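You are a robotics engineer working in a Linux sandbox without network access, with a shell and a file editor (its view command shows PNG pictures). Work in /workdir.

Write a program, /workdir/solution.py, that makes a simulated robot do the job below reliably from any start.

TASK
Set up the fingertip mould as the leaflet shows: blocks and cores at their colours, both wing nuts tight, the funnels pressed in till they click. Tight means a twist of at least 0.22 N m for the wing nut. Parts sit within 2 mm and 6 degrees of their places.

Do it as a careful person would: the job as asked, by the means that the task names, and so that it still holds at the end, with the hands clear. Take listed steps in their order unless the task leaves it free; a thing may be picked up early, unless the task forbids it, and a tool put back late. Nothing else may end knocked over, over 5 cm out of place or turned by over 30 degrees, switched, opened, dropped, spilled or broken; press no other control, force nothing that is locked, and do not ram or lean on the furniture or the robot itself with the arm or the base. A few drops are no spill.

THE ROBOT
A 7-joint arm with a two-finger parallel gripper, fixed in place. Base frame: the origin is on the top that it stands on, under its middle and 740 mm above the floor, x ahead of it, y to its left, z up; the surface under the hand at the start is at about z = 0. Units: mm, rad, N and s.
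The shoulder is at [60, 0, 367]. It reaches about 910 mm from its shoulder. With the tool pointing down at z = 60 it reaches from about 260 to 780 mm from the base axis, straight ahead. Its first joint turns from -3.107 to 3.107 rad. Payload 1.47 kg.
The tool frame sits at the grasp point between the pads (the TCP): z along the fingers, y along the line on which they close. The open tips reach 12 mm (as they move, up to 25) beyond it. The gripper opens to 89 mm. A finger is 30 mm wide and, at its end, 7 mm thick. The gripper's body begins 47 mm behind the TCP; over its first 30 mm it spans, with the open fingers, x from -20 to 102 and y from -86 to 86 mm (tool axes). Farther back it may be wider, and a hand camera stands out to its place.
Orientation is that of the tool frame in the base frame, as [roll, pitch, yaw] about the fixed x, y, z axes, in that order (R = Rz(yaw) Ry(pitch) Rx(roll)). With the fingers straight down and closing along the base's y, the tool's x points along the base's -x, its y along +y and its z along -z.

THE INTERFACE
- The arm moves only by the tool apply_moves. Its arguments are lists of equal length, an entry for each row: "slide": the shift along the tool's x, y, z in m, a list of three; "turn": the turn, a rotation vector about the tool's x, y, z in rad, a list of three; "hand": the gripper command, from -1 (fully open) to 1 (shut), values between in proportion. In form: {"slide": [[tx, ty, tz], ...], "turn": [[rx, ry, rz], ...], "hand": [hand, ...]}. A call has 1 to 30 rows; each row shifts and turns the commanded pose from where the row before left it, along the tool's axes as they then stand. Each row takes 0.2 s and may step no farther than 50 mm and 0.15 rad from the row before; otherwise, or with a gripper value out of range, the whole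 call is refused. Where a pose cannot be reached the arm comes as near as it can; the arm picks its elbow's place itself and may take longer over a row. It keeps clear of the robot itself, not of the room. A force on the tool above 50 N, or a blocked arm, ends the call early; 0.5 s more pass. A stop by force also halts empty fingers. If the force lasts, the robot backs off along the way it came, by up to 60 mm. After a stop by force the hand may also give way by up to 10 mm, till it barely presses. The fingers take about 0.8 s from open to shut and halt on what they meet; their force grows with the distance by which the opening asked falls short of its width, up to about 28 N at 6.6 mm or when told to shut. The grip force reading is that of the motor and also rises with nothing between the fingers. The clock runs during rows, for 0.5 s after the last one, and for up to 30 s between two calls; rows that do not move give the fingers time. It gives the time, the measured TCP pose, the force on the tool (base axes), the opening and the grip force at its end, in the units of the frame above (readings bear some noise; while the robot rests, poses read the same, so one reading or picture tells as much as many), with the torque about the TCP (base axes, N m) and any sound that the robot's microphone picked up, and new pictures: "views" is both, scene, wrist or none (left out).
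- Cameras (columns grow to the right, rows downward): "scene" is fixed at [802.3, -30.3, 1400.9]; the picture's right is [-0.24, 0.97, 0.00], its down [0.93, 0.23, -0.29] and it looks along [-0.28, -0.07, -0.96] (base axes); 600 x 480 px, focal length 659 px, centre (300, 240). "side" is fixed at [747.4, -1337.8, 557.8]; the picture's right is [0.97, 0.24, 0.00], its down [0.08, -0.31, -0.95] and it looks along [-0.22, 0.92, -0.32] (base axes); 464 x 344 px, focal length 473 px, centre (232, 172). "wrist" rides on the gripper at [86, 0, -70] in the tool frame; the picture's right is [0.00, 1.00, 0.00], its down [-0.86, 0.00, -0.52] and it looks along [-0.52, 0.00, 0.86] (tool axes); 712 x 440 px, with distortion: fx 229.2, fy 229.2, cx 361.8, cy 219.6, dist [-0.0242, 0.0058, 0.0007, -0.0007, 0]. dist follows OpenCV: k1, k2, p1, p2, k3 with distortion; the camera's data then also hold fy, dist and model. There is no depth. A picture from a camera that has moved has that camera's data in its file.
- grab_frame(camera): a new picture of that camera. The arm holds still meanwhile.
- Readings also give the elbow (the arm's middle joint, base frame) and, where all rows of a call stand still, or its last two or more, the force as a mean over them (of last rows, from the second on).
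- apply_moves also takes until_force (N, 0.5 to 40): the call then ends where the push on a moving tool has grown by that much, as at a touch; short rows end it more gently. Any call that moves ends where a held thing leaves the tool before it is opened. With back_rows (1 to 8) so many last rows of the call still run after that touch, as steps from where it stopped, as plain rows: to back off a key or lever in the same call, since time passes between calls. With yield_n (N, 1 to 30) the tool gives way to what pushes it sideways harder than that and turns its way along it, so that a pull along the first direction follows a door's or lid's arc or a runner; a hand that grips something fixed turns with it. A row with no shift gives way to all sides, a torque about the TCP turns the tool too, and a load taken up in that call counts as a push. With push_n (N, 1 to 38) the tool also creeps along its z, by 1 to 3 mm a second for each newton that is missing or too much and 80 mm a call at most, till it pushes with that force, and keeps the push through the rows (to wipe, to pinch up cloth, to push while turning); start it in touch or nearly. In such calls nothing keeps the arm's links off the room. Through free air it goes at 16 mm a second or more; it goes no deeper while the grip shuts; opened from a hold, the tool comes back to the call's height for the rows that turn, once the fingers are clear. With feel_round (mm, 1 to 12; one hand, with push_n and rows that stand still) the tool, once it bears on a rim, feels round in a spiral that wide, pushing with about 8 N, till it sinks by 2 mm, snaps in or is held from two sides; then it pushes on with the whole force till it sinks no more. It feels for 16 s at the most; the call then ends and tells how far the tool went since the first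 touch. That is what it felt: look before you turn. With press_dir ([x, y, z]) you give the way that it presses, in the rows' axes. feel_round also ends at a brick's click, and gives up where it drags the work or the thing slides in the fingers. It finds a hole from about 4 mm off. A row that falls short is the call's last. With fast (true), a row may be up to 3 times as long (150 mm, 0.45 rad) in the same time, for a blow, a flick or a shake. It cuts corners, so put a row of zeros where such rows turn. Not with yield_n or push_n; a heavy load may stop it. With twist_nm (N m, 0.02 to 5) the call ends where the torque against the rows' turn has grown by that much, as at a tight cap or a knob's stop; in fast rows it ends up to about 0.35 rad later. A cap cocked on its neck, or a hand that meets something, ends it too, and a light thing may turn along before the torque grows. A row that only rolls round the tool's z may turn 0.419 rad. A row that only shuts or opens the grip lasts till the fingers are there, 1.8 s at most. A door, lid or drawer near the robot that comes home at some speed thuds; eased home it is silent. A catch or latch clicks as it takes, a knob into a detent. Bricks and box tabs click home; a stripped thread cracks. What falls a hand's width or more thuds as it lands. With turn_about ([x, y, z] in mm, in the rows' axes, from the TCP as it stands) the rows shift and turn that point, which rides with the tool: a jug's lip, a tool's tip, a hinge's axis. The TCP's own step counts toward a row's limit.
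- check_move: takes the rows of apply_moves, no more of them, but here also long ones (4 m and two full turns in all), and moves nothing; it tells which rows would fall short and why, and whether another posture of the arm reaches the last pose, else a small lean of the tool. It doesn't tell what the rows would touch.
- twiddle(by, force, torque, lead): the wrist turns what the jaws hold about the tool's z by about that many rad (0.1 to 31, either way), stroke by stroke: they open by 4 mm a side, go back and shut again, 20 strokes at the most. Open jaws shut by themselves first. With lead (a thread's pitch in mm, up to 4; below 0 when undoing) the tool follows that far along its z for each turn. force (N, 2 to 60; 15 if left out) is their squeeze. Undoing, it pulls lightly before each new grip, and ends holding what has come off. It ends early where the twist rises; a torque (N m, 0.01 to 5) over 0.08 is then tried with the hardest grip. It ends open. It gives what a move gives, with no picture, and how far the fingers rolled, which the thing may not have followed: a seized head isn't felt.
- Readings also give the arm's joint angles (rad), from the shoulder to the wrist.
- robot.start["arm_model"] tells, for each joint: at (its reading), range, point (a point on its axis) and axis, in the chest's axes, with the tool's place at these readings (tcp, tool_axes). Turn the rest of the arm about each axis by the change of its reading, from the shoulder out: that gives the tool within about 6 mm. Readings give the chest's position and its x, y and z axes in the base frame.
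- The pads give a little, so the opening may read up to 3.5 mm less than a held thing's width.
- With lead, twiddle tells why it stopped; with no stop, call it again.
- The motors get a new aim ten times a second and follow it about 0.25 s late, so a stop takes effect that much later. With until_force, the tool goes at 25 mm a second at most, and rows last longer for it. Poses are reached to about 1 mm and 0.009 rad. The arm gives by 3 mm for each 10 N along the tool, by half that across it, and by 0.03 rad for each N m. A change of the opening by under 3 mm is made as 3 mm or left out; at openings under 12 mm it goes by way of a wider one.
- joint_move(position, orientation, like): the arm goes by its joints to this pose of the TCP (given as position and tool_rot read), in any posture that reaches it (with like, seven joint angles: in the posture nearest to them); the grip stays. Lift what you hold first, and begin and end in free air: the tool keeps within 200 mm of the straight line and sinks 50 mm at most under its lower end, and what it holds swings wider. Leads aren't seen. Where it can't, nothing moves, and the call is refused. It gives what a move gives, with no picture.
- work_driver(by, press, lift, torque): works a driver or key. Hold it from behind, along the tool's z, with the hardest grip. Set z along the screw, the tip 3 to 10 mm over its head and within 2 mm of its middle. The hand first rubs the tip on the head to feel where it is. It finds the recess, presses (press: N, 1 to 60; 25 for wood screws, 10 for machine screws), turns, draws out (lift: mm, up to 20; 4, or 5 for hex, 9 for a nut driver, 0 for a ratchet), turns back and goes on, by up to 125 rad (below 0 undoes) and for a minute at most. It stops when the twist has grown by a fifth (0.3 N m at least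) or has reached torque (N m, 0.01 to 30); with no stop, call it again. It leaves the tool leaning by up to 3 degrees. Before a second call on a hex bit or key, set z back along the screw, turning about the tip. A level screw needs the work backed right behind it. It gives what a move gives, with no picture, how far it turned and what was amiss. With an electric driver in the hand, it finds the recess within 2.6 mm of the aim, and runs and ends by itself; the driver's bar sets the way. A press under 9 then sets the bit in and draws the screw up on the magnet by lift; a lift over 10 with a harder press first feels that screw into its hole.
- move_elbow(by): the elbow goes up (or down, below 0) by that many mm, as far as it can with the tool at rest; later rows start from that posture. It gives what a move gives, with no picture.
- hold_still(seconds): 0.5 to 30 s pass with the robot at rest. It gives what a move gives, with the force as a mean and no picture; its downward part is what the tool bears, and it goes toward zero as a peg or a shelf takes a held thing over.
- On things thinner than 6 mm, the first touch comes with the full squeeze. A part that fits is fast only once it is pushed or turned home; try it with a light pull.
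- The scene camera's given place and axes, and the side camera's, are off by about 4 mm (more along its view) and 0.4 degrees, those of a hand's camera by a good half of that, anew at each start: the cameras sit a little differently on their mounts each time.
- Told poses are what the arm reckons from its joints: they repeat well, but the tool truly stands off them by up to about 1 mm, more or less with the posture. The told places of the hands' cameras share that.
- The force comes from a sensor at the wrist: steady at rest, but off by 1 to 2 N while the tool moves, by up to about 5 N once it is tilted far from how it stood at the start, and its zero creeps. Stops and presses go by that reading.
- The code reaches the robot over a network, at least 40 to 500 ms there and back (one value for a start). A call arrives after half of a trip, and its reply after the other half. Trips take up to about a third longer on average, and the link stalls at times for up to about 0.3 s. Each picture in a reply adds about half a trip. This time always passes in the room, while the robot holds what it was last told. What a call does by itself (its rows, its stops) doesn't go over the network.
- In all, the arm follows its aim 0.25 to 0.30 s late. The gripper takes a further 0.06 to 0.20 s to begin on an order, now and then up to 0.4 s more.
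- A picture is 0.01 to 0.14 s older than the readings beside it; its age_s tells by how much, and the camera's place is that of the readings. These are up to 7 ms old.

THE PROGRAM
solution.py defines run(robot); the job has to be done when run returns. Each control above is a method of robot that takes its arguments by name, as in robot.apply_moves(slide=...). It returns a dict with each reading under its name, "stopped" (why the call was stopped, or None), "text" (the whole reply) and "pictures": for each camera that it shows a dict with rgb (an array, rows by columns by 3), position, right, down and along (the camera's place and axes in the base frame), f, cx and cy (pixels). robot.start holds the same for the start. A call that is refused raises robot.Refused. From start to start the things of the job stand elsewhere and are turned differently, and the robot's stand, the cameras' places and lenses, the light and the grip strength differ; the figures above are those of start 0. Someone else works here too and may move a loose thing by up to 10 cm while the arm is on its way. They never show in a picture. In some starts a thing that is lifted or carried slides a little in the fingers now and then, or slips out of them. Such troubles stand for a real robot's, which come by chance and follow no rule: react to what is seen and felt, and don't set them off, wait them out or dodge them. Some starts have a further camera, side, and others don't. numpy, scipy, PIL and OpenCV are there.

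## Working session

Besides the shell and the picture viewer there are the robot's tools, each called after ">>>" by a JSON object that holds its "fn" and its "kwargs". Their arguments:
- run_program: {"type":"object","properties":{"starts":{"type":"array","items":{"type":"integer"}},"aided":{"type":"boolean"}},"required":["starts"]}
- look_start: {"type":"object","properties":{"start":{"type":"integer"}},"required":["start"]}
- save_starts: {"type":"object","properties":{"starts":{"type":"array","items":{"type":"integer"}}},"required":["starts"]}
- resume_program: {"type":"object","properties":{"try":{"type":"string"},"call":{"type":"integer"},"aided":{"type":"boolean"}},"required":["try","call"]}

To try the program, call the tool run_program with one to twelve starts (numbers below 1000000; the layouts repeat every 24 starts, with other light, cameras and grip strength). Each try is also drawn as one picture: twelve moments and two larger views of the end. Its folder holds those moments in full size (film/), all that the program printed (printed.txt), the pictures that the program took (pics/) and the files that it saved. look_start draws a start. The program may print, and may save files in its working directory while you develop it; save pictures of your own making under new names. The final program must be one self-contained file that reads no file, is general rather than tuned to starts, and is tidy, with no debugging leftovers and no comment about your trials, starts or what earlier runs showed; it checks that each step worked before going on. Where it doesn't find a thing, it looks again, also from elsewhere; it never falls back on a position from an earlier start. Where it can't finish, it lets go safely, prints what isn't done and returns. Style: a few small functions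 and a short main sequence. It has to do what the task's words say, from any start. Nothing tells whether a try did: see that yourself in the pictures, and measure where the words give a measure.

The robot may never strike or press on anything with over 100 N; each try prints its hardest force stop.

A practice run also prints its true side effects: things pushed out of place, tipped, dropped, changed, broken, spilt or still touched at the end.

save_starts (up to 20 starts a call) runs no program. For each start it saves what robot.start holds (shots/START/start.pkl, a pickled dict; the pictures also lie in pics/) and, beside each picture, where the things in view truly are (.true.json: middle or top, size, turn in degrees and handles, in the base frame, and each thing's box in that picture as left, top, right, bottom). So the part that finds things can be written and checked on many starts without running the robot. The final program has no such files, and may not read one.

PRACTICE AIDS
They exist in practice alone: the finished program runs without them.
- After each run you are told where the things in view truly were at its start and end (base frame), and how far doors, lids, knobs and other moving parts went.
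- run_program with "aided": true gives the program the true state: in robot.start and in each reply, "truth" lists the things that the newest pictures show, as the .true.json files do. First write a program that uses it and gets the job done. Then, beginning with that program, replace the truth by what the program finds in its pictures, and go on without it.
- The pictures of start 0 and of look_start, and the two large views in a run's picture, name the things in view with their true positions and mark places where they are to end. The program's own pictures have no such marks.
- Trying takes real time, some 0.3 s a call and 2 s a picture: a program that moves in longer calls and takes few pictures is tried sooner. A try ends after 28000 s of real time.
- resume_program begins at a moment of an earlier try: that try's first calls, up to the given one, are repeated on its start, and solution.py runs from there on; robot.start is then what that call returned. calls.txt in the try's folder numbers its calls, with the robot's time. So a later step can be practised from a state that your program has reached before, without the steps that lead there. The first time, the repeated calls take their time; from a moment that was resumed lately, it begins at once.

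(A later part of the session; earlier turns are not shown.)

```bash
cd /workdir/dev; cat src/1_geometry* src/2_shapes*
```

```text
"""Set up the fingertip mould: blocks, core plate, cores, keeper bar, wing nuts, funnels.

Lengths are in mm, angles in rad, poses are 4 x 4 matrices. The mould's frame has its origin on
the table under the middle pocket, x along the pockets and y towards the leaflet.
"""
from dataclasses import dataclass, replace
from itertools import product

import cv2
import numpy as np
from scipy.spatial import ConvexHull, cKDTree
from scipy.spatial.transform import Rotation

PI = np.pi
DEG = PI / 180
X, Y, Z = np.eye(3)


class Trouble(Exception):
    """A step did not work out."""


# ---------------------------------------------------------------------------------- geometry

def shift(x=0.0, y=0.0, z=0.0):
    pose = np.eye(4)
    pose[:3, 3] = x, y, z
    return pose


def turn(rotvec):
    pose = np.eye(4)
    pose[:3, :3] = cv2.Rodrigues(np.asarray(rotvec, float))[0]
    return pose


def inverse(pose):
    return np.linalg.inv(pose)


def carry(pose, points):
    return np.asarray(points, float) @ pose[:3, :3].T + pose[:3, 3]


def nudge(pose, twist):
    """The pose shifted and turned about its own origin, in the base's axes."""
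    moved = turn(twist[3:]) @ pose
    moved[:3, 3] = pose[:3, 3] + twist[:3]
    return moved


def offset(start, end):
    """The twist that nudges start to end."""
    rotvec = Rotation.from_matrix(end[:3, :3] @ start[:3, :3].T).as_rotvec()
    return np.concatenate([end[:3, 3] - start[:3, 3], rotvec])


def norm(vectors):
    return np.linalg.norm(vectors, axis=-1)


def unit(vectors):
    return vectors / (norm(vectors)[..., None] + 1e-12)


def wrap(angle):
    return (angle + PI) % (2 * PI) - PI


def heading(vector):
    return np.arctan2(vector[1], vector[0])


def box(xs, ys, zs):
    return np.array(list(product(xs, ys, zs)), float)


def ring(radius, z, x=0.0, y=0.0, corners=20):
    angles = np.arange(corners) * 2 * PI / corners
    return np.column_stack([x + radius * np.cos(angles), y + radius * np.sin(angles), np.full(corners, z)])


def lathe(profile, x=0.0, y=0.0, corners=20):
    return np.vstack([ring(radius, z, x, y, corners) for radius, z in profile])


def oblong(length, width, z, x=0.0, y=0.0, radius=0.0):
    """The outline of a level rectangle with rounded corners, anticlockwise."""
    arc = np.linspace(0, PI / 2, 4) if radius else [0]
    return np.array([[x + sx * (length / 2 - radius) + radius * np.cos(a + k * PI / 2),
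                      y + sy * (width / 2 - radius) + radius * np.sin(a + k * PI / 2), z]
                     for k, (sx, sy) in enumerate([(1, 1), (-1, 1), (-1, -1), (1, -1)]) for a in arc])


def slab(length, width, zs, x=0.0, y=0.0, radius=0.0):
    return np.vstack([oblong(length, width, z, x, y, radius) for z in zs])


class Shape:
    """A body made of convex solids, with the rims of its holes as further edges."""

    def __init__(self, solids, rims=(), spacing=3.0):
        self.solids = solids
        self.corners = np.vstack(solids)
        self.middle = (self.corners.min(0) + self.corners.max(0)) / 2
        self.boxes = np.array([[solid.min(0), solid.max(0)] for solid in solids])
        self.radius = norm(self.corners - self.middle).max()
        self.planes, edges, normals, cloud = [], [], [], []
        for solid in solids:
            hull = ConvexHull(solid)
            self.planes.append(np.unique(hull.equations.round(5), axis=0))
            for face, (triangle, neighbours) in enumerate(zip(hull.simplices, hull.neighbors)):
                cloud.append(self.fill(solid[triangle], spacing))
                for k, other in enumerate(neighbours):
                    pair = hull.equations[[face, other], :3]
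                    if other > face and pair[0] @ pair[1] < 0.9999:
                        edges.append(solid[np.delete(triangle, k)])
                        normals.append(pair)
        for rim in rims:
            normal = unit(np.cross(rim[1] - rim[0], rim[2] - rim[1]))
            edges.extend(np.stack([rim, np.roll(rim, -1, 0)], 1))
            normals.extend([[normal, normal]] * len(rim))
        self.edges, self.normals = np.array(edges), np.array(normals)
        cloud = np.vstack([self.corners] + cloud)
        self.cloud = cloud[np.unique(np.round(cloud / spacing), axis=0, return_index=True)[1]]

    @staticmethod
    def fill(triangle, spacing):
        """Points spread over a triangle."""
        count = int(norm(triangle - np.roll(triangle, 1, 0)).max() / spacing) + 1
        a, b = (index / count for index in np.triu_indices(count + 1))
        return np.column_stack([a, b - a, 1 - b]) @ triangle

    def hides(self, points, eye):
        """Which of the points this body hides from the eye (all in its own frame)."""
        hidden = np.zeros(len(points), bool)
        near = norm(np.cross(unit(points - eye), self.middle - eye)) < self.radius
        for planes in self.planes if near.any() else ():
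            height = points[near] @ planes[:, :3].T + planes[:, 3] + 0.15
            slope = (eye - points[near]) @ planes[:, :3].T + 1e-9
            crossing = -height / slope
            hidden[near] |= np.where(slope < 0, crossing, 0).max(1) < np.where(slope > 0, crossing, 1).min(1)
        return hidden
# ------------------------------------------------------------------------------------ things

COLOURS = ("red", "yellow", "blue")
STATIONS = (-60.0, 0.0, 60.0)
STUDS = (-108.0, 108.0)
STUD_Y, FUNNEL_Y, STUD_TOP = -7.0, 14.0, 88.0
WING = [(6.5, 3), (15.6, 7.2), (19.6, 15.8), (18.7, 20), (16.3, 21.8), (11, 21.3), (6.5, 11.5)]

MOULD = Shape([slab(279.4, 89.4, (0, 8)), slab(184, 68, (8, 24))]
              + [lathe([(3.9, 8), (3.9, STUD_TOP - 1), (3, STUD_TOP)], x, STUD_Y, 12) for x in STUDS],
              [oblong(45.2, 51, 24, x) for x in STATIONS])
LABEL = Shape([box((-21, 21), (-46, -33), (7, 23))], spacing=50)
BLOCKS = [Shape([slab(43.9, 49.9, (1.3, 36), radius=1)], [oblong(width, 39.3, 36, radius=5)]) for width in (19.3, 23.3, 27.3)]
PLATE = Shape([slab(244, 54, (0, 8), radius=6)],
              [ring(4.3, 8, x, STUD_Y) for x in STUDS] + [ring(4.85, 8, x, FUNNEL_Y) for x in STATIONS]
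              + [oblong(14.5, 8.4, 8, x, STUD_Y) for x in STATIONS])
CORE = Shape([slab(29.6, 17.5, (30.3, 41.7)), slab(12.8, 6.9, (0.3, 30.3))])
BAR = Shape([slab(239.4, 17.8, (0, 10), radius=3)], [ring(4.3, 10, x) for x in STUDS])
NUT = Shape([lathe([(8.3, 0), (8.3, 11)])]
            + [np.array([[side * x, y, z] for x, z in WING for y in (-1.5, 1.5)]) for side in (-1, 1)], spacing=3)
FUNNEL = Shape([lathe([(4.8, 0), (4.8, 7)]), lathe([(8, 7), (8, 32)]), lathe([(8, 32), (13.5, 41), (13.5, 57)])])
CORE_RACK = Shape([slab(170, 26, (3, 26)), slab(186, 26, (0, 3))], [oblong(16, 10, 26, x) for x in (-62, 0, 62)])
FUNNEL_RACK = Shape([slab(150, 26, (3, 14)), slab(166, 26, (0, 3))], [ring(6, 14, x) for x in (-58, 0, 58)])

RESTS = Shape([slab(10, 56, (0, 12), x) for x in (-66, 66)] + [slab(132, 16, (0, 4))])
BOARD = Shape([np.array([[x, y, z] for x in (-210, 210) for y, z in ((-97, 5), (-96, 4), (52, 264), (53, 263))])])
EASEL = Shape([np.array([[x, y, z] for x in (-212, 212) for y, z in ((-100, 0), (50, 268), (100, 268), (100, 0))])], spacing=10)
BEHIND_EASEL = Shape([box((-280, 280), (100, 420), (0, 268))], spacing=30)
STAND = Shape([box((-137, 137), (-132, 212), (68, 101))], spacing=8)
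PEDESTAL = Shape([lathe([(118, 0), (118, 68)])], spacing=10)
COLUMN = Shape([lathe([(60, 100), (60, 400)], 60)], spacing=20)
POLE = Shape([lathe([(35, 100), (35, 1000)], -100, 170, 8)], spacing=25)


def resting(shape, *attitudes):
    """Poses of a shape on the table; an attitude is a tilt about x and y, a range of headings and a height."""
    poses = []
    for tilt_x, tilt_y, headings, height in attitudes:
        pose = turn([tilt_x * DEG, tilt_y * DEG, 0]) @ shift(*-shape.middle)
        pose = shift(z=height - carry(pose, shape.corners)[:, 2].min()) @ pose
        poses += [turn(Z * yaw * DEG) @ pose for yaw in range(0, headings, 3 if shape.radius > 100 else 10)]
    return poses


@dataclass
class Pinch:
    """A way to hold a part: the closing direction, the width, and the patch that the pads should cover."""
    axis: np.ndarray
    up: np.ndarray
    width: float
    patch: np.ndarray
    enough: float


def pinch(axis, width, across, heights, enough, middle=0.0):
    up = Y if axis[2] else Z
    patch = [a * np.cross(axis, up) + h * up + middle * axis for a in np.linspace(*across, 9) for h in np.linspace(*heights, 9)]
    return Pinch(axis, up, width, np.array(patch), enough)


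@dataclass
class Kind:
    """What parts of one sort share.

    turns is the number of headings in which such a part looks the same, rests are the poses in which it
    may be found, and stages the tilts in which it may be put down for a regrasp, each with a cost.
    """
    name: str
    shape: Shape
    turns: int
    rests: list
    pinches: list
    stages: list


BLOCK_KINDS = {colour: Kind("block", shape, 2, resting(shape, (0, 0, 180, 1.3), (90, 0, 360, 0), (0, 90, 360, 0), (180, 0, 180, 0)),
                            [pinch(Y, 50, (-21, 21), (2, 36), 0.3), pinch(X, 44, (-24, 24), (2, 36), 0.28),
                             pinch(Z, 36, (-20, 20), (-23, 23), 0.3, 18)],
                            [((0, 0), 0), ((90, 0), 4), ((0, 90), 4)])
               for colour, shape in zip(COLOURS, BLOCKS)}
PLATE_KIND = Kind("core plate", PLATE, 1, resting(PLATE, (0, 0, 360, 12), (180, 0, 360, 6)), [pinch(Y, 54, (-30, 30), (0, 8), 0.45)], [((0, 0), 0)])
BAR_KIND = Kind("keeper bar", BAR, 2, resting(BAR, (0, 0, 180, 12), (90, 0, 180, 0)), [pinch(Y, 18, (-30, 30), (0, 10), 0.3)], [((0, 0), 0)])
CORE_KIND = Kind("core", CORE, 2, resting(CORE, (0, 0, 180, 0.3), (0, 0, 180, 4.3), (180, 0, 180, 0), (80, 0, 360, 0), (0, 75, 360, 0)),
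                 [pinch(Y, 18, (-15, 15), (30, 42), 0.5), pinch(X, 30, (-9, 9), (30, 42), 0.6),
                  pinch(X, 13, (-3.5, 3.5), (2, 28), 0.6), pinch(Y, 7, (-6.5, 6.5), (2, 28), 0.6)], [((80, 0), 0)])
NUT_KIND = Kind("wing nut", NUT, 2, resting(NUT, (0, 0, 180, 0), (90, 0, 360, 0), (180, 0, 180, 0)),
                [pinch(X, 39.2, (-1.5, 1.5), (14, 19), 1.0)], [((0, 0), 0), ((15, 0), 0.4), ((-15, 0), 0.4), ((25, 0), 1.2), ((-25, 0), 1.2), ((90, 0), 5)])
FUNNEL_KIND = Kind("funnel", FUNNEL, 12, resting(FUNNEL, (60, 0, 360, 0), (81, 0, 360, 0), (102, 0, 360, 0), (0, 0, 1, 7), (180, 0, 1, 0)),
                   [pinch(turn(Z * yaw * DEG)[:3, 0], 27, (-1, 1), (41, 57), 0.9) for yaw in range(0, 180, 30)], [((81, 0), 0)])


@dataclass(eq=False)
class Thing:
    name: str
    shape: Shape
    pose: np.ndarray = None
    colour: str = None
    kind: Kind = None
    placed: bool = False

    @property
    def middle(self):
        return carry(self.pose, self.shape.middle)

    @property
    def cloud(self):
        return carry(self.pose, self.shape.cloud)

    def at(self, pose):
        return replace(self, pose=pose)

    def hides(self, points, eye):
        local = inverse(self.pose)
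        return self.shape.hides(carry(local, points), carry(local, eye))


def new_part(kind, colour):
    return Thing(f"{colour} {kind.name}" if kind.name in ("block", "core") else kind.name, kind.shape, None, colour, kind)
```

```bash
cd /workdir/dev; cat src/3_vision*
```

```text
# ------------------------------------------------------------------------------------ vision

FINE_REACH = 4


def camera_pose(picture):
    pose = shift(*picture["position"])
    pose[:3, :3] = Rotation.from_matrix(np.column_stack([picture["right"], picture["down"], picture["along"]])).as_matrix()
    return pose


class View:
    """One picture with its camera, which sits on a carrier in the pose given by mount."""

    def __init__(self, picture, carrier, mount, hand=()):
        self.rgb, self.carrier, self.mount = np.asarray(picture["rgb"], np.float32), carrier, mount
        self.focal = np.array([picture["f"], picture.get("fy", picture["f"])])
        self.centre = np.array([picture["cx"], picture["cy"]]) - 0.5
        self.distortion = np.asarray(picture.get("dist", np.zeros(5)), float)
        self.size = np.array(self.rgb.shape[1::-1])
        self.hand = list(hand)
        self.masks = self.classify(np.log(cv2.GaussianBlur(self.rgb, (0, 0), 0.6) + 4))

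    def classify(self, log):
        """A mask for each colour, judged against the table's colour, the commonest warm one in reach."""
        spots = np.array([[x, y, 0] for x in range(150, 800, 12) for y in range(-650, 500, 12)], float)
        spots = sample(log, self.project(spots[self.sees(spots)])[None])[0] if self.sees(spots).any() else log[::9, ::9]
        spots = spots.reshape(-1, 3)
        warmth = spots[:, 0] - spots[:, 2]
        spots, warmth = spots[spots[:, 1] > 4.2], warmth[spots[:, 1] > 4.2]
        levels = np.arange(-0.1, 0.7, 0.01)
        usual = levels[np.argmax((abs(warmth - levels[:, None]) < 0.04).sum(1) * (levels + 0.15) ** 2)]
        red, green, blue = np.moveaxis(log - np.median(spots[np.argsort(abs(warmth - usual))[:len(spots) // 8 + 1]], 0), 2, 0)
        light, cool = (red + green + blue) / 3, blue - red
        masks = {"red": (red - green > 0.5) & (green - blue < 0.3), "yellow": green - blue > 0.25,
                 "blue": (cool > 0.75) & (blue > -1.9), "black": (light < -0.75) & (abs(cool - 0.3) < 0.45),
                 "cream": (cool > 0.085) & (cool < 0.195 + 0.11 * light) & (light > -0.6),
                 "grey": (cool > 0.13) & (cool < 0.55) & (light > -0.8),
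                 "table": (abs(red - green) < 0.1) & (abs(cool) < 0.13)}
        return {colour: mask.astype(np.float32) for colour, mask in masks.items()}

    @property
    def pose(self):
        return self.carrier @ self.mount

    @property
    def eye(self):
        return self.pose[:3, 3]

    def project(self, points):
        local = carry(inverse(self.pose), points)
        x, y = np.moveaxis(np.clip(local[..., :2] / np.maximum(local[..., 2:], 1), -2.5, 2.5), -1, 0)
        k1, k2, p1, p2, k3 = self.distortion
        r2 = x * x + y * y
        scale = 1 + r2 * (k1 + r2 * (k2 + r2 * k3))
        return np.stack([x * scale + 2 * p1 * x * y + p2 * (r2 + 2 * x * x),
                         y * scale + 2 * p2 * x * y + p1 * (r2 + 2 * y * y)], -1) * self.focal + self.centre

    def ray(self, pixel):
        point = ((np.asarray(pixel, float) - self.centre) / self.focal).reshape(1, 1, 2)
        return self.pose[:3, :3] @ np.append(cv2.undistortPoints(point, np.eye(3), self.distortion), 1)

    def ground(self, pixel, height):
        """Where the pixel's ray meets a level plane."""
        ray = self.ray(pixel)
        return self.eye + ray * (height - self.eye[2]) / min(ray[2], -1e-6)

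    def sees(self, points, things=()):
        """Which of the points are in the picture and hidden neither by the hand nor by the things."""
        pixels = self.project(points)
        seen = ((pixels > 4) & (pixels < self.size - 5)).all(1) & (carry(inverse(self.pose), points)[:, 2] > 20)
        for thing in [*self.hand, *things]:
            seen[seen] = ~thing.hides(points[seen], self.eye)
        return seen


def sample(image, pixels):
    pixels = np.asarray(pixels, np.float32)
    return cv2.remap(image, pixels[..., 0], pixels[..., 1], cv2.INTER_CUBIC, borderMode=cv2.BORDER_REPLICATE)


def outline(view, thing, others=()):
    """Points on the thing's edges in view: places, pixels, outward pixel normals, and which are contour."""
    shape, eye = thing.shape, carry(inverse(thing.pose), view.eye)
    facing = np.einsum("ekj,ej->ek", shape.normals, eye - shape.edges[:, 0]) > 0
    bend = (shape.normals[:, 0] * shape.normals[:, 1]).sum(1)
    contour = facing[:, 0] != facing[:, 1]
    use = contour | (facing.all(1) & ((bend > 0.99995) | (bend < 0.3)))
    ends = carry(thing.pose, shape.edges[use])
    pixels = view.project(ends)
    counts = np.clip(np.round(norm(pixels[:, 0] - pixels[:, 1]) / 2.5), 1, 60).astype(int)
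    edge = np.repeat(np.arange(len(ends)), counts)
    along = (np.arange(len(edge)) - (np.cumsum(counts) - counts)[edge] + 0.5) / counts[edge]
    direction = ends[edge, 1] - ends[edge, 0]
    points = ends[edge, 0] + along[:, None] * direction
    seen = view.sees(points, [thing, *others])
    points, direction, edge = points[seen], direction[seen], edge[seen]
    pixels = view.project(points)
    normals = unit(view.project(points + 1e-3 * direction) - pixels) @ np.array([[0, 1], [-1, 0]])
    outward = view.project(points + 0.1 * shape.normals[use][edge].sum(1) @ thing.pose[:3, :3].T) - pixels
    normals *= np.where((normals * outward).sum(1) < 0, -1, 1)[:, None]
    return points, pixels, normals, contour[use][edge]


def find_edges(view, pixels, normals, reach, colour, contour):
    """How far along each normal the picture has an edge, and how clear that edge is (0 to 1)."""
    steps = np.arange(-np.ceil(reach) - 1, np.ceil(reach) + 1.1, 0.5)
    lines = pixels[:, None] + steps[:, None] * normals[:, None]
    sideways = (normals @ np.array([[0, 1], [-1, 0]]))[:, None]
    profile = sum(sample(view.rgb, lines + k * sideways) for k in (-1, 0, 1)) / 3
    change = profile[:, 2:] - profile[:, :-2]
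    slope = norm(2 * change - change.mean(2, keepdims=True))
    before, here, after, steps = slope[:, :-2], slope[:, 1:-1], slope[:, 2:], steps[2:-2]
    likeness = np.ones(here.shape)
    if colour:
        inside, outside = (sample(view.masks[colour], lines[:, 2:-2] + k * normals[:, None]).clip(0, 1) for k in (-1.5, 2.5))
        likeness = 0.15 + 0.85 * np.where(contour[:, None], inside * (1 - 0.5 * outside), np.maximum(inside, outside))
    merit = ((here >= before) & (here > after)) * np.sqrt(here) * likeness * np.exp(-(steps / reach) ** 2)
    best = np.arange(len(pixels)), merit.argmax(1)
    fine = 0.25 * (before - after)[best] / np.minimum((before - 2 * here + after)[best], -1e-6)
    return steps[best[1]] + np.clip(fine, -0.5, 0.5), np.clip((here[best] - 4) / 12, 0, 1) * likeness[best] * (merit[best] > 0)


def find_drift(view, pixels, normals, reach):
    """The common shift of the pixels, up to reach, that brings most of them onto edges of the picture."""
    steps = np.arange(-reach, reach + 0.5)
    drifts = np.array(list(product(steps, steps)))
    spots, normals = pixels[::1 + len(pixels) // 150, None] + drifts, normals[::1 + len(pixels) // 150, None]
    change = norm(sample(view.rgb, spots + normals) - sample(view.rgb, spots - normals))
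    return drifts[(np.tanh(change / 50).mean(0) * (1 - 0.1 * (norm(drifts) / reach) ** 2)).argmax()]


def edge_equations(view, thing, others, reach, frame):
    """Pixel misfits of the edges, their weights, and their slopes by the thing's and the camera's twist."""
    points, pixels, normals, contour = outline(view, thing, others)
    if len(points) == 0:
        return np.zeros(0), np.zeros(0), np.zeros((0, 12))
    drift = find_drift(view, pixels, normals, reach) if reach > FINE_REACH else np.zeros(2)
    misfit, weight = find_edges(view, pixels + drift, normals, min(reach, FINE_REACH), thing.colour, contour)
    misfit += normals @ drift
    local = carry(inverse(view.pose), points)
    scaled = normals * view.focal / local[:, 2:]
    in_camera = np.column_stack([scaled, -(scaled * local[:, :2]).sum(1) / local[:, 2]])
    in_frame = in_camera @ view.pose[:3, :3].T @ frame[:3, :3]
    return misfit, weight, np.hstack([in_frame, np.cross(carry(inverse(frame), points), in_frame),
                                      -in_camera, -np.cross(local, in_camera)])


def fit(thing, views, spread, others=(), reaches=(8, 4, 3, 2, 1.5), frame=None, camera_spread=np.zeros(6)):
    """Move the thing till its edges match the pictures; tell the share of its edges that then do.

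    spread holds how far its pose may be off along and about the axes of the frame (the base's axes
    through its middle, if none is given). With a camera_spread the views' common camera mount is adjusted too.
    """
    frame, scale = shift(*thing.middle) if frame is None else frame, np.concatenate([spread, camera_spread])
    start, mount, state, moved = inverse(frame) @ thing.pose, views[0].mount.copy(), np.zeros(12), frame
    for reach in reaches:
        misfit, weight, slopes = map(np.concatenate, zip(*[edge_equations(v, thing, others, reach, moved) for v in views]))
        slopes, step = slopes * scale, np.zeros(12)
        for noise in np.linspace(reach, min(reach, FINE_REACH), 5):
            trust = weight / (1 + ((misfit - slopes @ step) / (noise / 4)) ** 2) / (0.5 * noise) ** 2
            step = np.linalg.solve(slopes.T * trust @ slopes + np.eye(12), slopes.T * trust @ misfit - state)
        state += step
        moved = frame @ nudge(np.eye(4), (scale * state)[:6])
        thing.pose = moved @ start
        if camera_spread.any():
            views[0].mount[:] = mount @ nudge(np.eye(4), (scale * state)[6:])
    return float(np.mean(weight * (abs(misfit - slopes @ step) < 0.8))) if len(misfit) > 15 else 0.0


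def evidence(view, spots, colour, things):
    """For a grid of spots: 1 where the view shows the colour, -1 where it shows another, 0 where it cannot tell."""
    value = 2 * sample(view.masks[colour], view.project(spots)).clip(0, 1).ravel() - 1
    rays = spots.reshape(-1, 3) - view.eye
    below = view.eye - rays * view.eye[2] / rays[:, 2:]
    value *= view.sees(below, [thing for thing in things if thing.colour in (colour, "any")])
    value[value < 0] *= 0.3 + 0.7 * view.sees(below[value < 0], things)
    return value.reshape(spots.shape[:2])


def level_grid(centre, half_x, half_y, cell, height=12.0):
    """A level grid of spots, by default at the usual height of parts on the table."""
    xs, ys = (middle + cell * np.arange(-(half // cell), half // cell + 1) for middle, half in zip(centre, (half_x, half_y)))
    return np.stack(np.meshgrid(xs, ys, [height]), -1)[:, :, 0]


def blobs(part, views, things, spots):
    """The spots of a grid where the views agree on a patch of the part's colour, the best first."""
    cell = norm(spots[0, 0] - spots[0, 1])
    plans = np.array([evidence(view, spots, part.colour, things) for view in views])
    weights = np.array([norm(spots - view.eye) ** -2 for view in views]) * 400 ** 2
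    plan = ((plans * weights).sum(0) / ((abs(plans) * weights).sum(0) + 0.3)).astype(np.float32)
    size = np.ptp(part.shape.corners, axis=0).prod() ** (1 / 3) / cell
    merit = cv2.GaussianBlur(plan, (0, 0), 0.25 * size) - 0.7 * cv2.GaussianBlur(plan, (0, 0), 1.2 * size)
    peaks = (merit == cv2.dilate(merit, np.ones((7, 7)))) & (merit > 0.1) & (cv2.GaussianBlur(plan, (0, 0), 1) > -0.3)
    return spots[peaks][np.argsort(-merit[peaks])]


def silhouette(thing, eye, spots):
    """A template on the grid: positive where the eye sees the thing, negative just around it."""
    cell, mask = norm(spots[0, 0] - spots[0, 1]), np.zeros(spots.shape[:2], np.uint8)
    for solid in thing.shape.solids:
        rays = carry(thing.pose, solid) - eye
        flat = (eye + rays * (spots[0, 0, 2] - eye[2]) / rays[:, 2:] - spots[0, 0])[:, :2] / cell
        cv2.fillConvexPoly(mask, cv2.convexHull(np.round(flat * 16).astype(np.int32)), 255, cv2.LINE_AA, 4)
    inner = np.maximum(0, mask.astype(np.float32) / 128 - 1)
    around = cv2.dilate(inner, np.ones((5, 5))) - inner
    return 0.65 * inner / (inner.sum() + 1) - 0.35 * around / (around.sum() + 1)


def match(part, views, things, spot, count=5):
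    """The resting poses near a spot whose silhouettes suit the views best, each with its merit."""
    radius = part.shape.radius
    cell, half, slack = min(3.0, radius / 15), radius + 15, 0.3 * radius + 15 if radius < 100 else radius
    spots, window = level_grid(spot, half + slack, half + slack, cell), level_grid(spot, half, half, cell)
    plans = cv2.merge([evidence(view, spots, part.colour, things) for view in views])
    found = []
    for rest in part.kind.rests:
        there = part.at(shift(*spot[:2]) @ rest)
        merits = cv2.matchTemplate(plans, cv2.merge([silhouette(there, view.eye, window) for view in views]), cv2.TM_CCORR)
        _, merit, _, (i, j) = cv2.minMaxLoc(merits)
        found.append((merit / len(views), shift(*(spots[j, i] - window[0, 0])) @ there.pose))
    best = []
    for merit, pose in sorted(found, key=lambda guess: -guess[0]):
        if len(best) < count and all(norm(offset(pose, other)[3:]) > 19 * DEG for _, other in best):
            best.append((merit, pose))
    return best


def views_of(spot, views, things, count=4):
    """The nearest of the views that look down on a spot with nothing large in the way."""
    around = spot + ring(14, 0, corners=6)
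    costs = [norm(spot - view.eye) / (view.sees(around, things).mean() ** 2 + 1e-9) for view in views]
    return [views[i] for i in np.argsort(costs) if costs[i] < 900 and unit(views[i].eye - spot)[2] > 0.45][:count]


def lay_flat(part):
    """If the part lies very nearly as it does at rest on a level support, take it to lie just so."""
    level_roll(part)
    for rest in part.kind.rests:
        up, height = part.pose[:3, :3] @ rest[2, :3], carry(rest, part.shape.middle)[2]
        if up[2] > np.cos(3 * DEG) and abs(height - part.middle[2]) < 1.8:
            part.pose = shift(*part.middle[:2], height) @ turn(np.cross(up, Z)) @ shift(*-part.middle) @ part.pose
            return


def level_roll(part):
    """Turn a lying round part about its own axis till its x is level."""
    if part.kind.turns > 2 and abs(part.pose[2, 2]) < 0.9:
        part.pose = part.pose @ turn(Z * np.arctan2(-part.pose[2, 0], part.pose[2, 1]))


def appraise(part, pose, views, things):
    """Refine a guess of a part's pose; give its rank among guesses, its merit by edges and silhouettes, and the pose."""
    there = part.at(pose)
    merit = fit(there, views, [5, 5, 3, 0.12, 0.12, 0.12], things, (4, 3, 2, 2, 1.5, 1.5))
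    lay_flat(there)
    half, cell = part.shape.radius + 15, min(3.0, part.shape.radius / 15)
    spots = level_grid(there.middle, half, half, cell, there.middle[2])
    merit += np.mean([(evidence(view, spots, part.colour, things) * silhouette(there, view.eye, spots)).sum() for view in views])
    edges = sum(len(outline(view, there, things)[0]) for view in views)
    return merit + 0.35 * np.log(edges + 1), merit, there.pose


def locate(part, views, things, spots):
    """The pose of a part that lies where it was last known or somewhere on the grid of spots, or None."""
    screens, found = [thing for thing in things if thing.shape.radius > 150], []
    if part.pose is not None:
        found.append(appraise(part, part.pose, views, things))
    for spot in blobs(part, views, things, spots)[:3]:
        near = views_of(spot, views, screens)
        guesses = match(part, near, things, spot) if near else []
        found += [appraise(part, pose, near, things) for merit, pose in guesses if merit > max(0.3, guesses[0][0] - 0.12)]
        if any(merit > 1.4 for _, merit, _ in found):
            break
    _, merit, pose = max(found, key=lambda guess: guess[0], default=(0, 0, None))
    return pose if merit > 0.85 else None
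```

```bash
cd /workdir/dev; cat src/4_* src/5_*
```

```text
# -------------------------------------------------------------------------------- kinematics

UPPER_ARM, FOREARM, WRIST = np.array([52.5, 0, 293]), np.array([-77.5, 0, 342.5]), np.array([-76, 0, 247])
FULL_WIDTH, CAMERA = 88.9, np.array([86.0, 0, -70])


def spin(axis, angles):
    """Rotation matrices about y (axis 1) or z (axis 2) for an array of angles."""
    i, j = (2, 0) if axis == 1 else (0, 1)
    matrices = np.zeros(np.shape(angles) + (3, 3))
    matrices[..., axis, axis] = 1
    matrices[..., i, i] = matrices[..., j, j] = np.cos(angles)
    matrices[..., j, i] = np.sin(angles)
    matrices[..., i, j] = -matrices[..., j, i]
    return matrices


class Kinematics:
    def __init__(self, start):
        self.shoulder = np.add(start["chest position"], start["arm_model"]["point"][1])
        self.low, self.high = np.array(start["arm_model"]["range"]).T
        self.refused = []

    def forward(self, joints):
        """Elbow, wrist and tool pose for joint angles (one set or many)."""
        q = np.moveaxis(np.asarray(joints, float), -1, 0)
        upper = spin(2, q[0]) @ spin(1, q[1]) @ spin(2, q[2])
        fore = upper @ spin(1, q[3])
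        last = fore @ spin(2, q[4]) @ spin(1, q[5])
        elbow = self.shoulder + upper @ UPPER_ARM
        wrist = elbow + fore @ FOREARM
        tool = np.tile(np.eye(4), q[0].shape + (1, 1))
        tool[..., :3, :3], tool[..., :3, 3] = last @ spin(2, q[6] + PI), wrist + last @ WRIST
        return elbow, wrist, tool

    def postures(self, tool, rolls=np.linspace(-3.0, 3.0, 61)):
        """All sets of joint angles that reach the pose with one of these angles of the last joint."""
        q7, branch = np.tile(rolls, 2), np.repeat([1, -1], len(rolls))
        last = tool[:3, :3] @ spin(2, -q7 - PI)
        line = tool[:3, 3] - last @ WRIST - self.shoulder
        a, b = norm(UPPER_ARM), norm(FOREARM)
        bend = (norm(line) ** 2 - a * a - b * b) / (2 * a * b)
        q4 = np.arccos(np.clip(bend, -1, 1)) + np.arcsin(UPPER_ARM[0] / a) - np.arcsin(FOREARM[0] / b)
        own_line, own_axis = unit(UPPER_ARM + spin(1, q4) @ FOREARM), spin(1, q4)[:, :, 2]
        line = unit(line)
        x, _, z = np.einsum("nij,ni->jn", last, line)
        cone = (own_line * own_axis).sum(1) / np.hypot(x, z)
        q6 = wrap(np.arctan2(-x, z) + branch * np.arccos(np.clip(cone, -1, 1)))
        fifth = last @ spin(1, -q6)

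        def triad(along, axis):
            normal = unit(np.cross(axis, along))
            return np.stack([along, normal, np.cross(along, normal)], -1)

        upper = triad(line, fifth[:, :, 2]) @ triad(own_line, own_axis).swapaxes(1, 2)
        roll = (upper @ spin(1, q4)).swapaxes(1, 2) @ fifth
        joints = np.column_stack([np.arctan2(upper[:, 1, 2], upper[:, 0, 2]), np.arccos(np.clip(upper[:, 2, 2], -1, 1)),
                                  np.arctan2(upper[:, 2, 1], -upper[:, 2, 0]), q4,
                                  np.arctan2(roll[:, 1, 0], roll[:, 0, 0]), q6, q7])
        joints = joints[(abs(bend) < 1) & (abs(cone) < 1)]
        mirrored = joints * [1, -1, 1, 1, 1, 1, 1]
        mirrored[:, [0, 2]] = wrap(mirrored[:, [0, 2]] + PI)
        joints = np.vstack([joints, mirrored])
        return joints[(self.slack(joints) > 0.02).all(1)]

    def slack(self, joints):
        """How far each joint is from its ends; the elbow's end is where the forearm comes near the shoulder."""
        slack = np.minimum(joints - self.low, self.high - joints)
        fold = np.interp(joints[..., 2], [0.5, 1.0, 1.6, 2.3], [3.05, 2.82, 2.75, 2.68]) - joints[..., 3]
        for refused in self.refused:
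            fold = np.minimum(fold, norm((joints - refused)[..., 1:]) - 0.1)
        slack[..., 3] = np.minimum(slack[..., 3], fold)
        return slack

    def raised(self, joints, height):
        """The posture nearest to this one in which the tool is moved straight up to that height, if it is lower."""
        tool = self.forward(joints)[2]
        postures = self.postures(shift(z=max(0, height - tool[2, 3])) @ tool, joints[6] + np.linspace(-0.4, 0.4, 17))
        return min(postures, key=lambda posture: norm(posture - joints), default=joints)

    def strain(self, joints):
        """How awkward postures are: near the joints' ends, stretched out, or with a low or twisted elbow."""
        _, q2, q3, q4, q5, _, _ = np.moveaxis(joints, -1, 0)
        return ((np.maximum(0, 1 - self.slack(joints) / 0.3) ** 2).sum(-1) + 1.5 * np.maximum(0, 1 - (q4 - 0.4) / 0.45) ** 2
                + 0.4 * q3 ** 2 + 0.15 * q5 ** 2 + 0.3 * np.maximum(0, -q2) ** 2)


def fingertip(width):
    """How far the fingers reach beyond the TCP at this opening."""
    return np.sqrt(55 ** 2 - (width / 2 - 9) ** 2) - 30.04


def hand_boxes(width):
    """The hand as boxes (lowest corner, highest corner) in the tool's frame; the fingers' ends come first."""
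    y, z = width / 2, fingertip(width)
    side = np.array([[[-15, y, z - 12], [15, y + 8, z]],
                     [[-15, y, z - 38], [15, y + 12, z - 12]],
                     [[-12, y, z - 52], [12, y + 24, z - 38]],
                     [[-18, 0, -100], [18, y + 40, z - 52]]])
    other_side = side.copy()
    other_side[:, :, 1] = -side[:, ::-1, 1]
    body = [[[-20, -50, -77], [20, 50, -47]], [[-38, -56, -150], [38, 56, -77]], [[20, -24, -105], [103, 24, -58]]]
    return np.concatenate([np.stack([side, other_side], 1).reshape(-1, 2, 3), body])


def box_distances(points, boxes):
    """For each box, how far the nearest of the points is from it (below 0: inside)."""
    if len(points) == 0:
        return np.full(len(boxes), np.inf)
    outside = np.maximum(boxes[:, :1] - points, points - boxes[:, 1:])
    return (norm(np.maximum(outside, 0)) + np.minimum(outside.max(2), 0)).min(1)


class Space:
    """The free space above the table between some things, for the arm with its hand and load."""

    def __init__(self, kinematics, things, load=None):
        self.kinematics, self.load = kinematics, load
        self.points = np.vstack([thing.cloud for thing in things if thing.pose is not None])
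        self.tree = cKDTree(self.points)

    def near(self, place, radius):
        return self.points[norm(self.points - place) < radius]

    def posture(self, tools, start=None):
        """The cost of the best posture in which the arm can go through these poses, and its joints at the last."""
        joints, costs = None, 0.0
        for tool in tools:
            postures = self.kinematics.postures(tool)
            if len(postures) == 0:
                return np.inf, None
            room = self.arm_room(postures)
            strain = self.kinematics.strain(postures) + np.where(room > 0, np.maximum(0, 1 - room / 35) ** 2 * 2, np.inf)
            if joints is not None:
                steps = norm(postures[:, None] - joints)
                strain = strain + (costs + np.where(steps < 0.9, steps ** 2, np.inf)).min(1)
            joints, costs = postures, strain
        if start is not None:
            costs = costs + 0.1 * len(tools) * norm(joints - start)
        return costs.min() / len(tools), joints[costs.argmin()] if costs.min() < np.inf else None

    def gaps(self, tool, boxes):
        """For each of the boxes in the tool's frame, the distance to the nearest thing (exact up to 30)."""
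        local = carry(inverse(tool), self.points)
        near = ((local > boxes[:, 0].min(0) - 30) & (local < boxes[:, 1].max(0) + 30)).all(1)
        return box_distances(local[near], boxes)

    @staticmethod
    def heights(tool, boxes):
        return tool[2, 3] + np.minimum(*np.moveaxis(boxes * tool[2, :3], 1, 0)).sum(1)

    def arm_room(self, joints):
        """How far the arm's links keep from the things and the table, for one posture or many."""
        elbow, wrist, tool = self.kinematics.forward(joints)
        flange = tool[..., :3, 3] - 175 * tool[..., :3, 2]
        head = tool[..., :3, 3] - 240 * tool[..., :3, 2]
        balls = np.stack([0.7 * elbow + 0.3 * self.kinematics.shoulder, elbow, 0.67 * elbow + 0.33 * wrist,
                          0.33 * elbow + 0.67 * wrist, wrist, head, flange], -2)
        return (np.minimum(self.tree.query(balls)[0], balls[..., 2]) - [70, 80, 70, 70, 72, 58, 48]).min(-1)

    def hand_room(self, tool, width):
        """The least clearance of the hand and its load in this pose."""
        bodies = [(tool, hand_boxes(width))] + ([(tool @ self.load.pose, self.load.shape.boxes)] if self.load else [])
        return min(min(self.gaps(pose, boxes).min(), self.heights(pose, boxes).min()) for pose, boxes in bodies)

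    def room(self, joints, width):
        """The least clearance of arm, hand and load in this posture."""
        return min(self.arm_room(joints) + 10, self.hand_room(self.kinematics.forward(joints)[2], width),
                   23 + 300 * self.kinematics.slack(joints)[3])

    def route(self, start, goal, width, margin=22.0):
        """Postures between which the joints can turn evenly from start to goal, or None."""
        ends = [(end, min(margin, self.room(end, width) - 3)) for end in (start, goal)]
        if ends[1][1] < -2:
            return None

        def free(a, b):
            steps = np.linspace(a, b, int(abs(b - a)[:6].max() / 0.035 + abs(b - a)[6] / 0.15) + 3)[1:-1]
            order = np.argsort(np.arange(len(steps)) * 0.618 % 1)
            return all(self.room(q, width) > min([margin] + [room + 40 * abs(q - end).max() for end, room in ends])
                       for q in steps[order])

        if free(start, goal):
            return [goal]
        for height in (70, 100, 130, 170, 220):
            path = [start, self.kinematics.raised(start, height), self.kinematics.raised(goal, height), goal]
            if all(free(a, b) for a, b in zip(path, path[1:])):
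                return self.shorten(path, free)
        random, trees = np.random.default_rng(0), [[[start]], [[goal]]]
        for attempt in range(300):
            spread = 0.15 + attempt / 300
            via = start + (goal - start) * random.uniform() + random.normal(0, spread, 7) * [1, 1, 1, 1, 0.5, 1, 0.5]
            via = np.clip(via - [0, 0.15, 0, 0.15, 0, 0, 0], self.kinematics.low + 0.1, self.kinematics.high - 0.1)
            if self.room(via, width) < margin:
                continue
            paths = [min(tree, key=lambda path: norm(path[-1] - via)) for tree in trees]
            joined = [free(path[-1], via) for path in paths]
            if all(joined):
                return self.shorten(paths[0] + [via] + paths[1][::-1], free)
            for tree, path, ok in zip(trees, paths, joined):
                tree += [path + [via]] * ok
        return None

    @staticmethod
    def shorten(path, free):
        short, i = [], 0
        while i < len(path) - 1:
            i = next(j for j in range(len(path) - 1, i, -1) if j == i + 1 or free(path[i], path[j]))
            short.append(path[i])
        return short
# --------------------------------------------------------------------------------------- arm

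class Arm:
    """The robot's controls, the pose that it is told to hold (aim), and what its last reply told."""

    def __init__(self, robot):
        self.robot, self.kinematics, self.load_width = robot, Kinematics(robot.start), None
        self.read(robot.start)
        self.aim, self.hand = self.pose, -1.0
        self.mount = inverse(self.pose) @ camera_pose(robot.start["pictures"]["wrist"])

    def read(self, reply):
        self.reply, self.width = reply, reply["grip_width"]
        self.joints, self.force = np.array(reply["joint angles"]), np.array(reply.get("mean force", reply["force"]))
        self.pose = shift(*reply["position"])
        self.pose[:3, :3] = Rotation.from_euler("xyz", reply["tool_rot"]).as_matrix()
        if self.load_width and (self.width < self.load_width - 4.5 or "left the tool" in reply["text"]):
            self.aim, self.load_width = self.pose, None
            raise Trouble("the part slipped out of the fingers")
        return reply["stopped"]

    def move(self, target, step=30.0, angle=0.12, **options):
        """Go straight to a pose; tell why the arm stopped short, if it did."""
        start, twist = self.aim, offset(self.aim, target)
        count = int(max(norm(twist[:3]) / step, norm(twist[3:]) / angle)) + 1
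        rows = [twist.reshape(2, 3) @ nudge(start, twist * k / count)[:3, :3] / count for k in range(count)]
        self.aim = target
        for i in range(0, count, 30):
            slides, turns = np.stack(rows[i:i + 30], 1)
            if self.read(self.robot.apply_moves(slide=(slides / 1000).tolist(), turn=turns.tolist(),
                                                hand=[self.hand] * len(slides), **options)):
                weights = twist * [1, 1, 1, 2500, 2500, 2500]
                self.aim = nudge(start, twist * (offset(start, self.pose) @ weights) / (twist @ weights + 1e-9))
                break
        if norm(offset(self.aim, self.pose) * [1, 1, 1, 100, 100, 100]) > 8:
            self.aim = self.pose
        return self.reply["stopped"]

    def stay(self, rows=1, **options):
        return self.read(self.robot.apply_moves(slide=[[0, 0, 0]] * rows, turn=[[0, 0, 0]] * rows,
                                                hand=[self.hand] * rows, **options))

    def open_to(self, width):
        self.hand, self.load_width = float(np.clip(1 - 2 * width / FULL_WIDTH, -1, 1)), None
        self.stay()

    def hop(self, joints):
        """Go by the joints to this posture; tell whether the robot would."""
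        tool = self.kinematics.forward(joints)[2]
        angles = Rotation.from_matrix(tool[:3, :3]).as_euler("xyz")
        try:
            stopped = self.read(self.robot.joint_move(position=tool[:3, 3].tolist(), orientation=angles.tolist(),
                                                      like=joints.tolist()))
        except self.robot.Refused:
            return False
        self.aim = self.pose if stopped else tool
        if stopped:
            raise Trouble(f"the arm was stopped on its way ({stopped})")
        return True

    def swing(self, joints, splits=3):
        """Turn the joints evenly to this posture, in hops over which the tool goes nearly straight."""
        places = self.kinematics.forward(np.linspace(self.joints, joints, 9))[2][:, :3, 3]
        if (norm(places - np.linspace(places[0], places[-1], 9)).max() > 130
                or places[:, 2].min() < min(places[[0, -1], 2]) - 30):
            return self.swing((self.joints + joints) / 2, splits) and self.swing(joints, splits)
        if self.hop(joints):
            return True
        if splits == 0:
            self.kinematics.refused.append(joints)
            return False
        return self.swing((self.joints + joints) / 2, splits - 1) and self.swing(joints, splits - 1)

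    def travel(self, joints, space):
        """Go to this posture on a free way; tell whether the arm got there."""
        route = space.route(self.joints, joints, self.width)
        return route is not None and all(self.swing(via) for via in route)

    def look(self):
        """A picture from the hand's camera."""
        self.stay(views="wrist")
        boxes = hand_boxes(self.width)[:-2]
        hand = Thing("hand", Shape([box(*(limits + [[-1], [1]]).T) for limits in boxes], spacing=99), self.pose)
        return View(self.reply["pictures"]["wrist"], self.pose, self.mount, [hand])

    def overview(self):
        """A picture from the fixed camera above the table."""
        picture = self.robot.grab_frame(camera="scene")["pictures"]["scene"]
        return View(picture, np.eye(4), camera_pose(picture))
```

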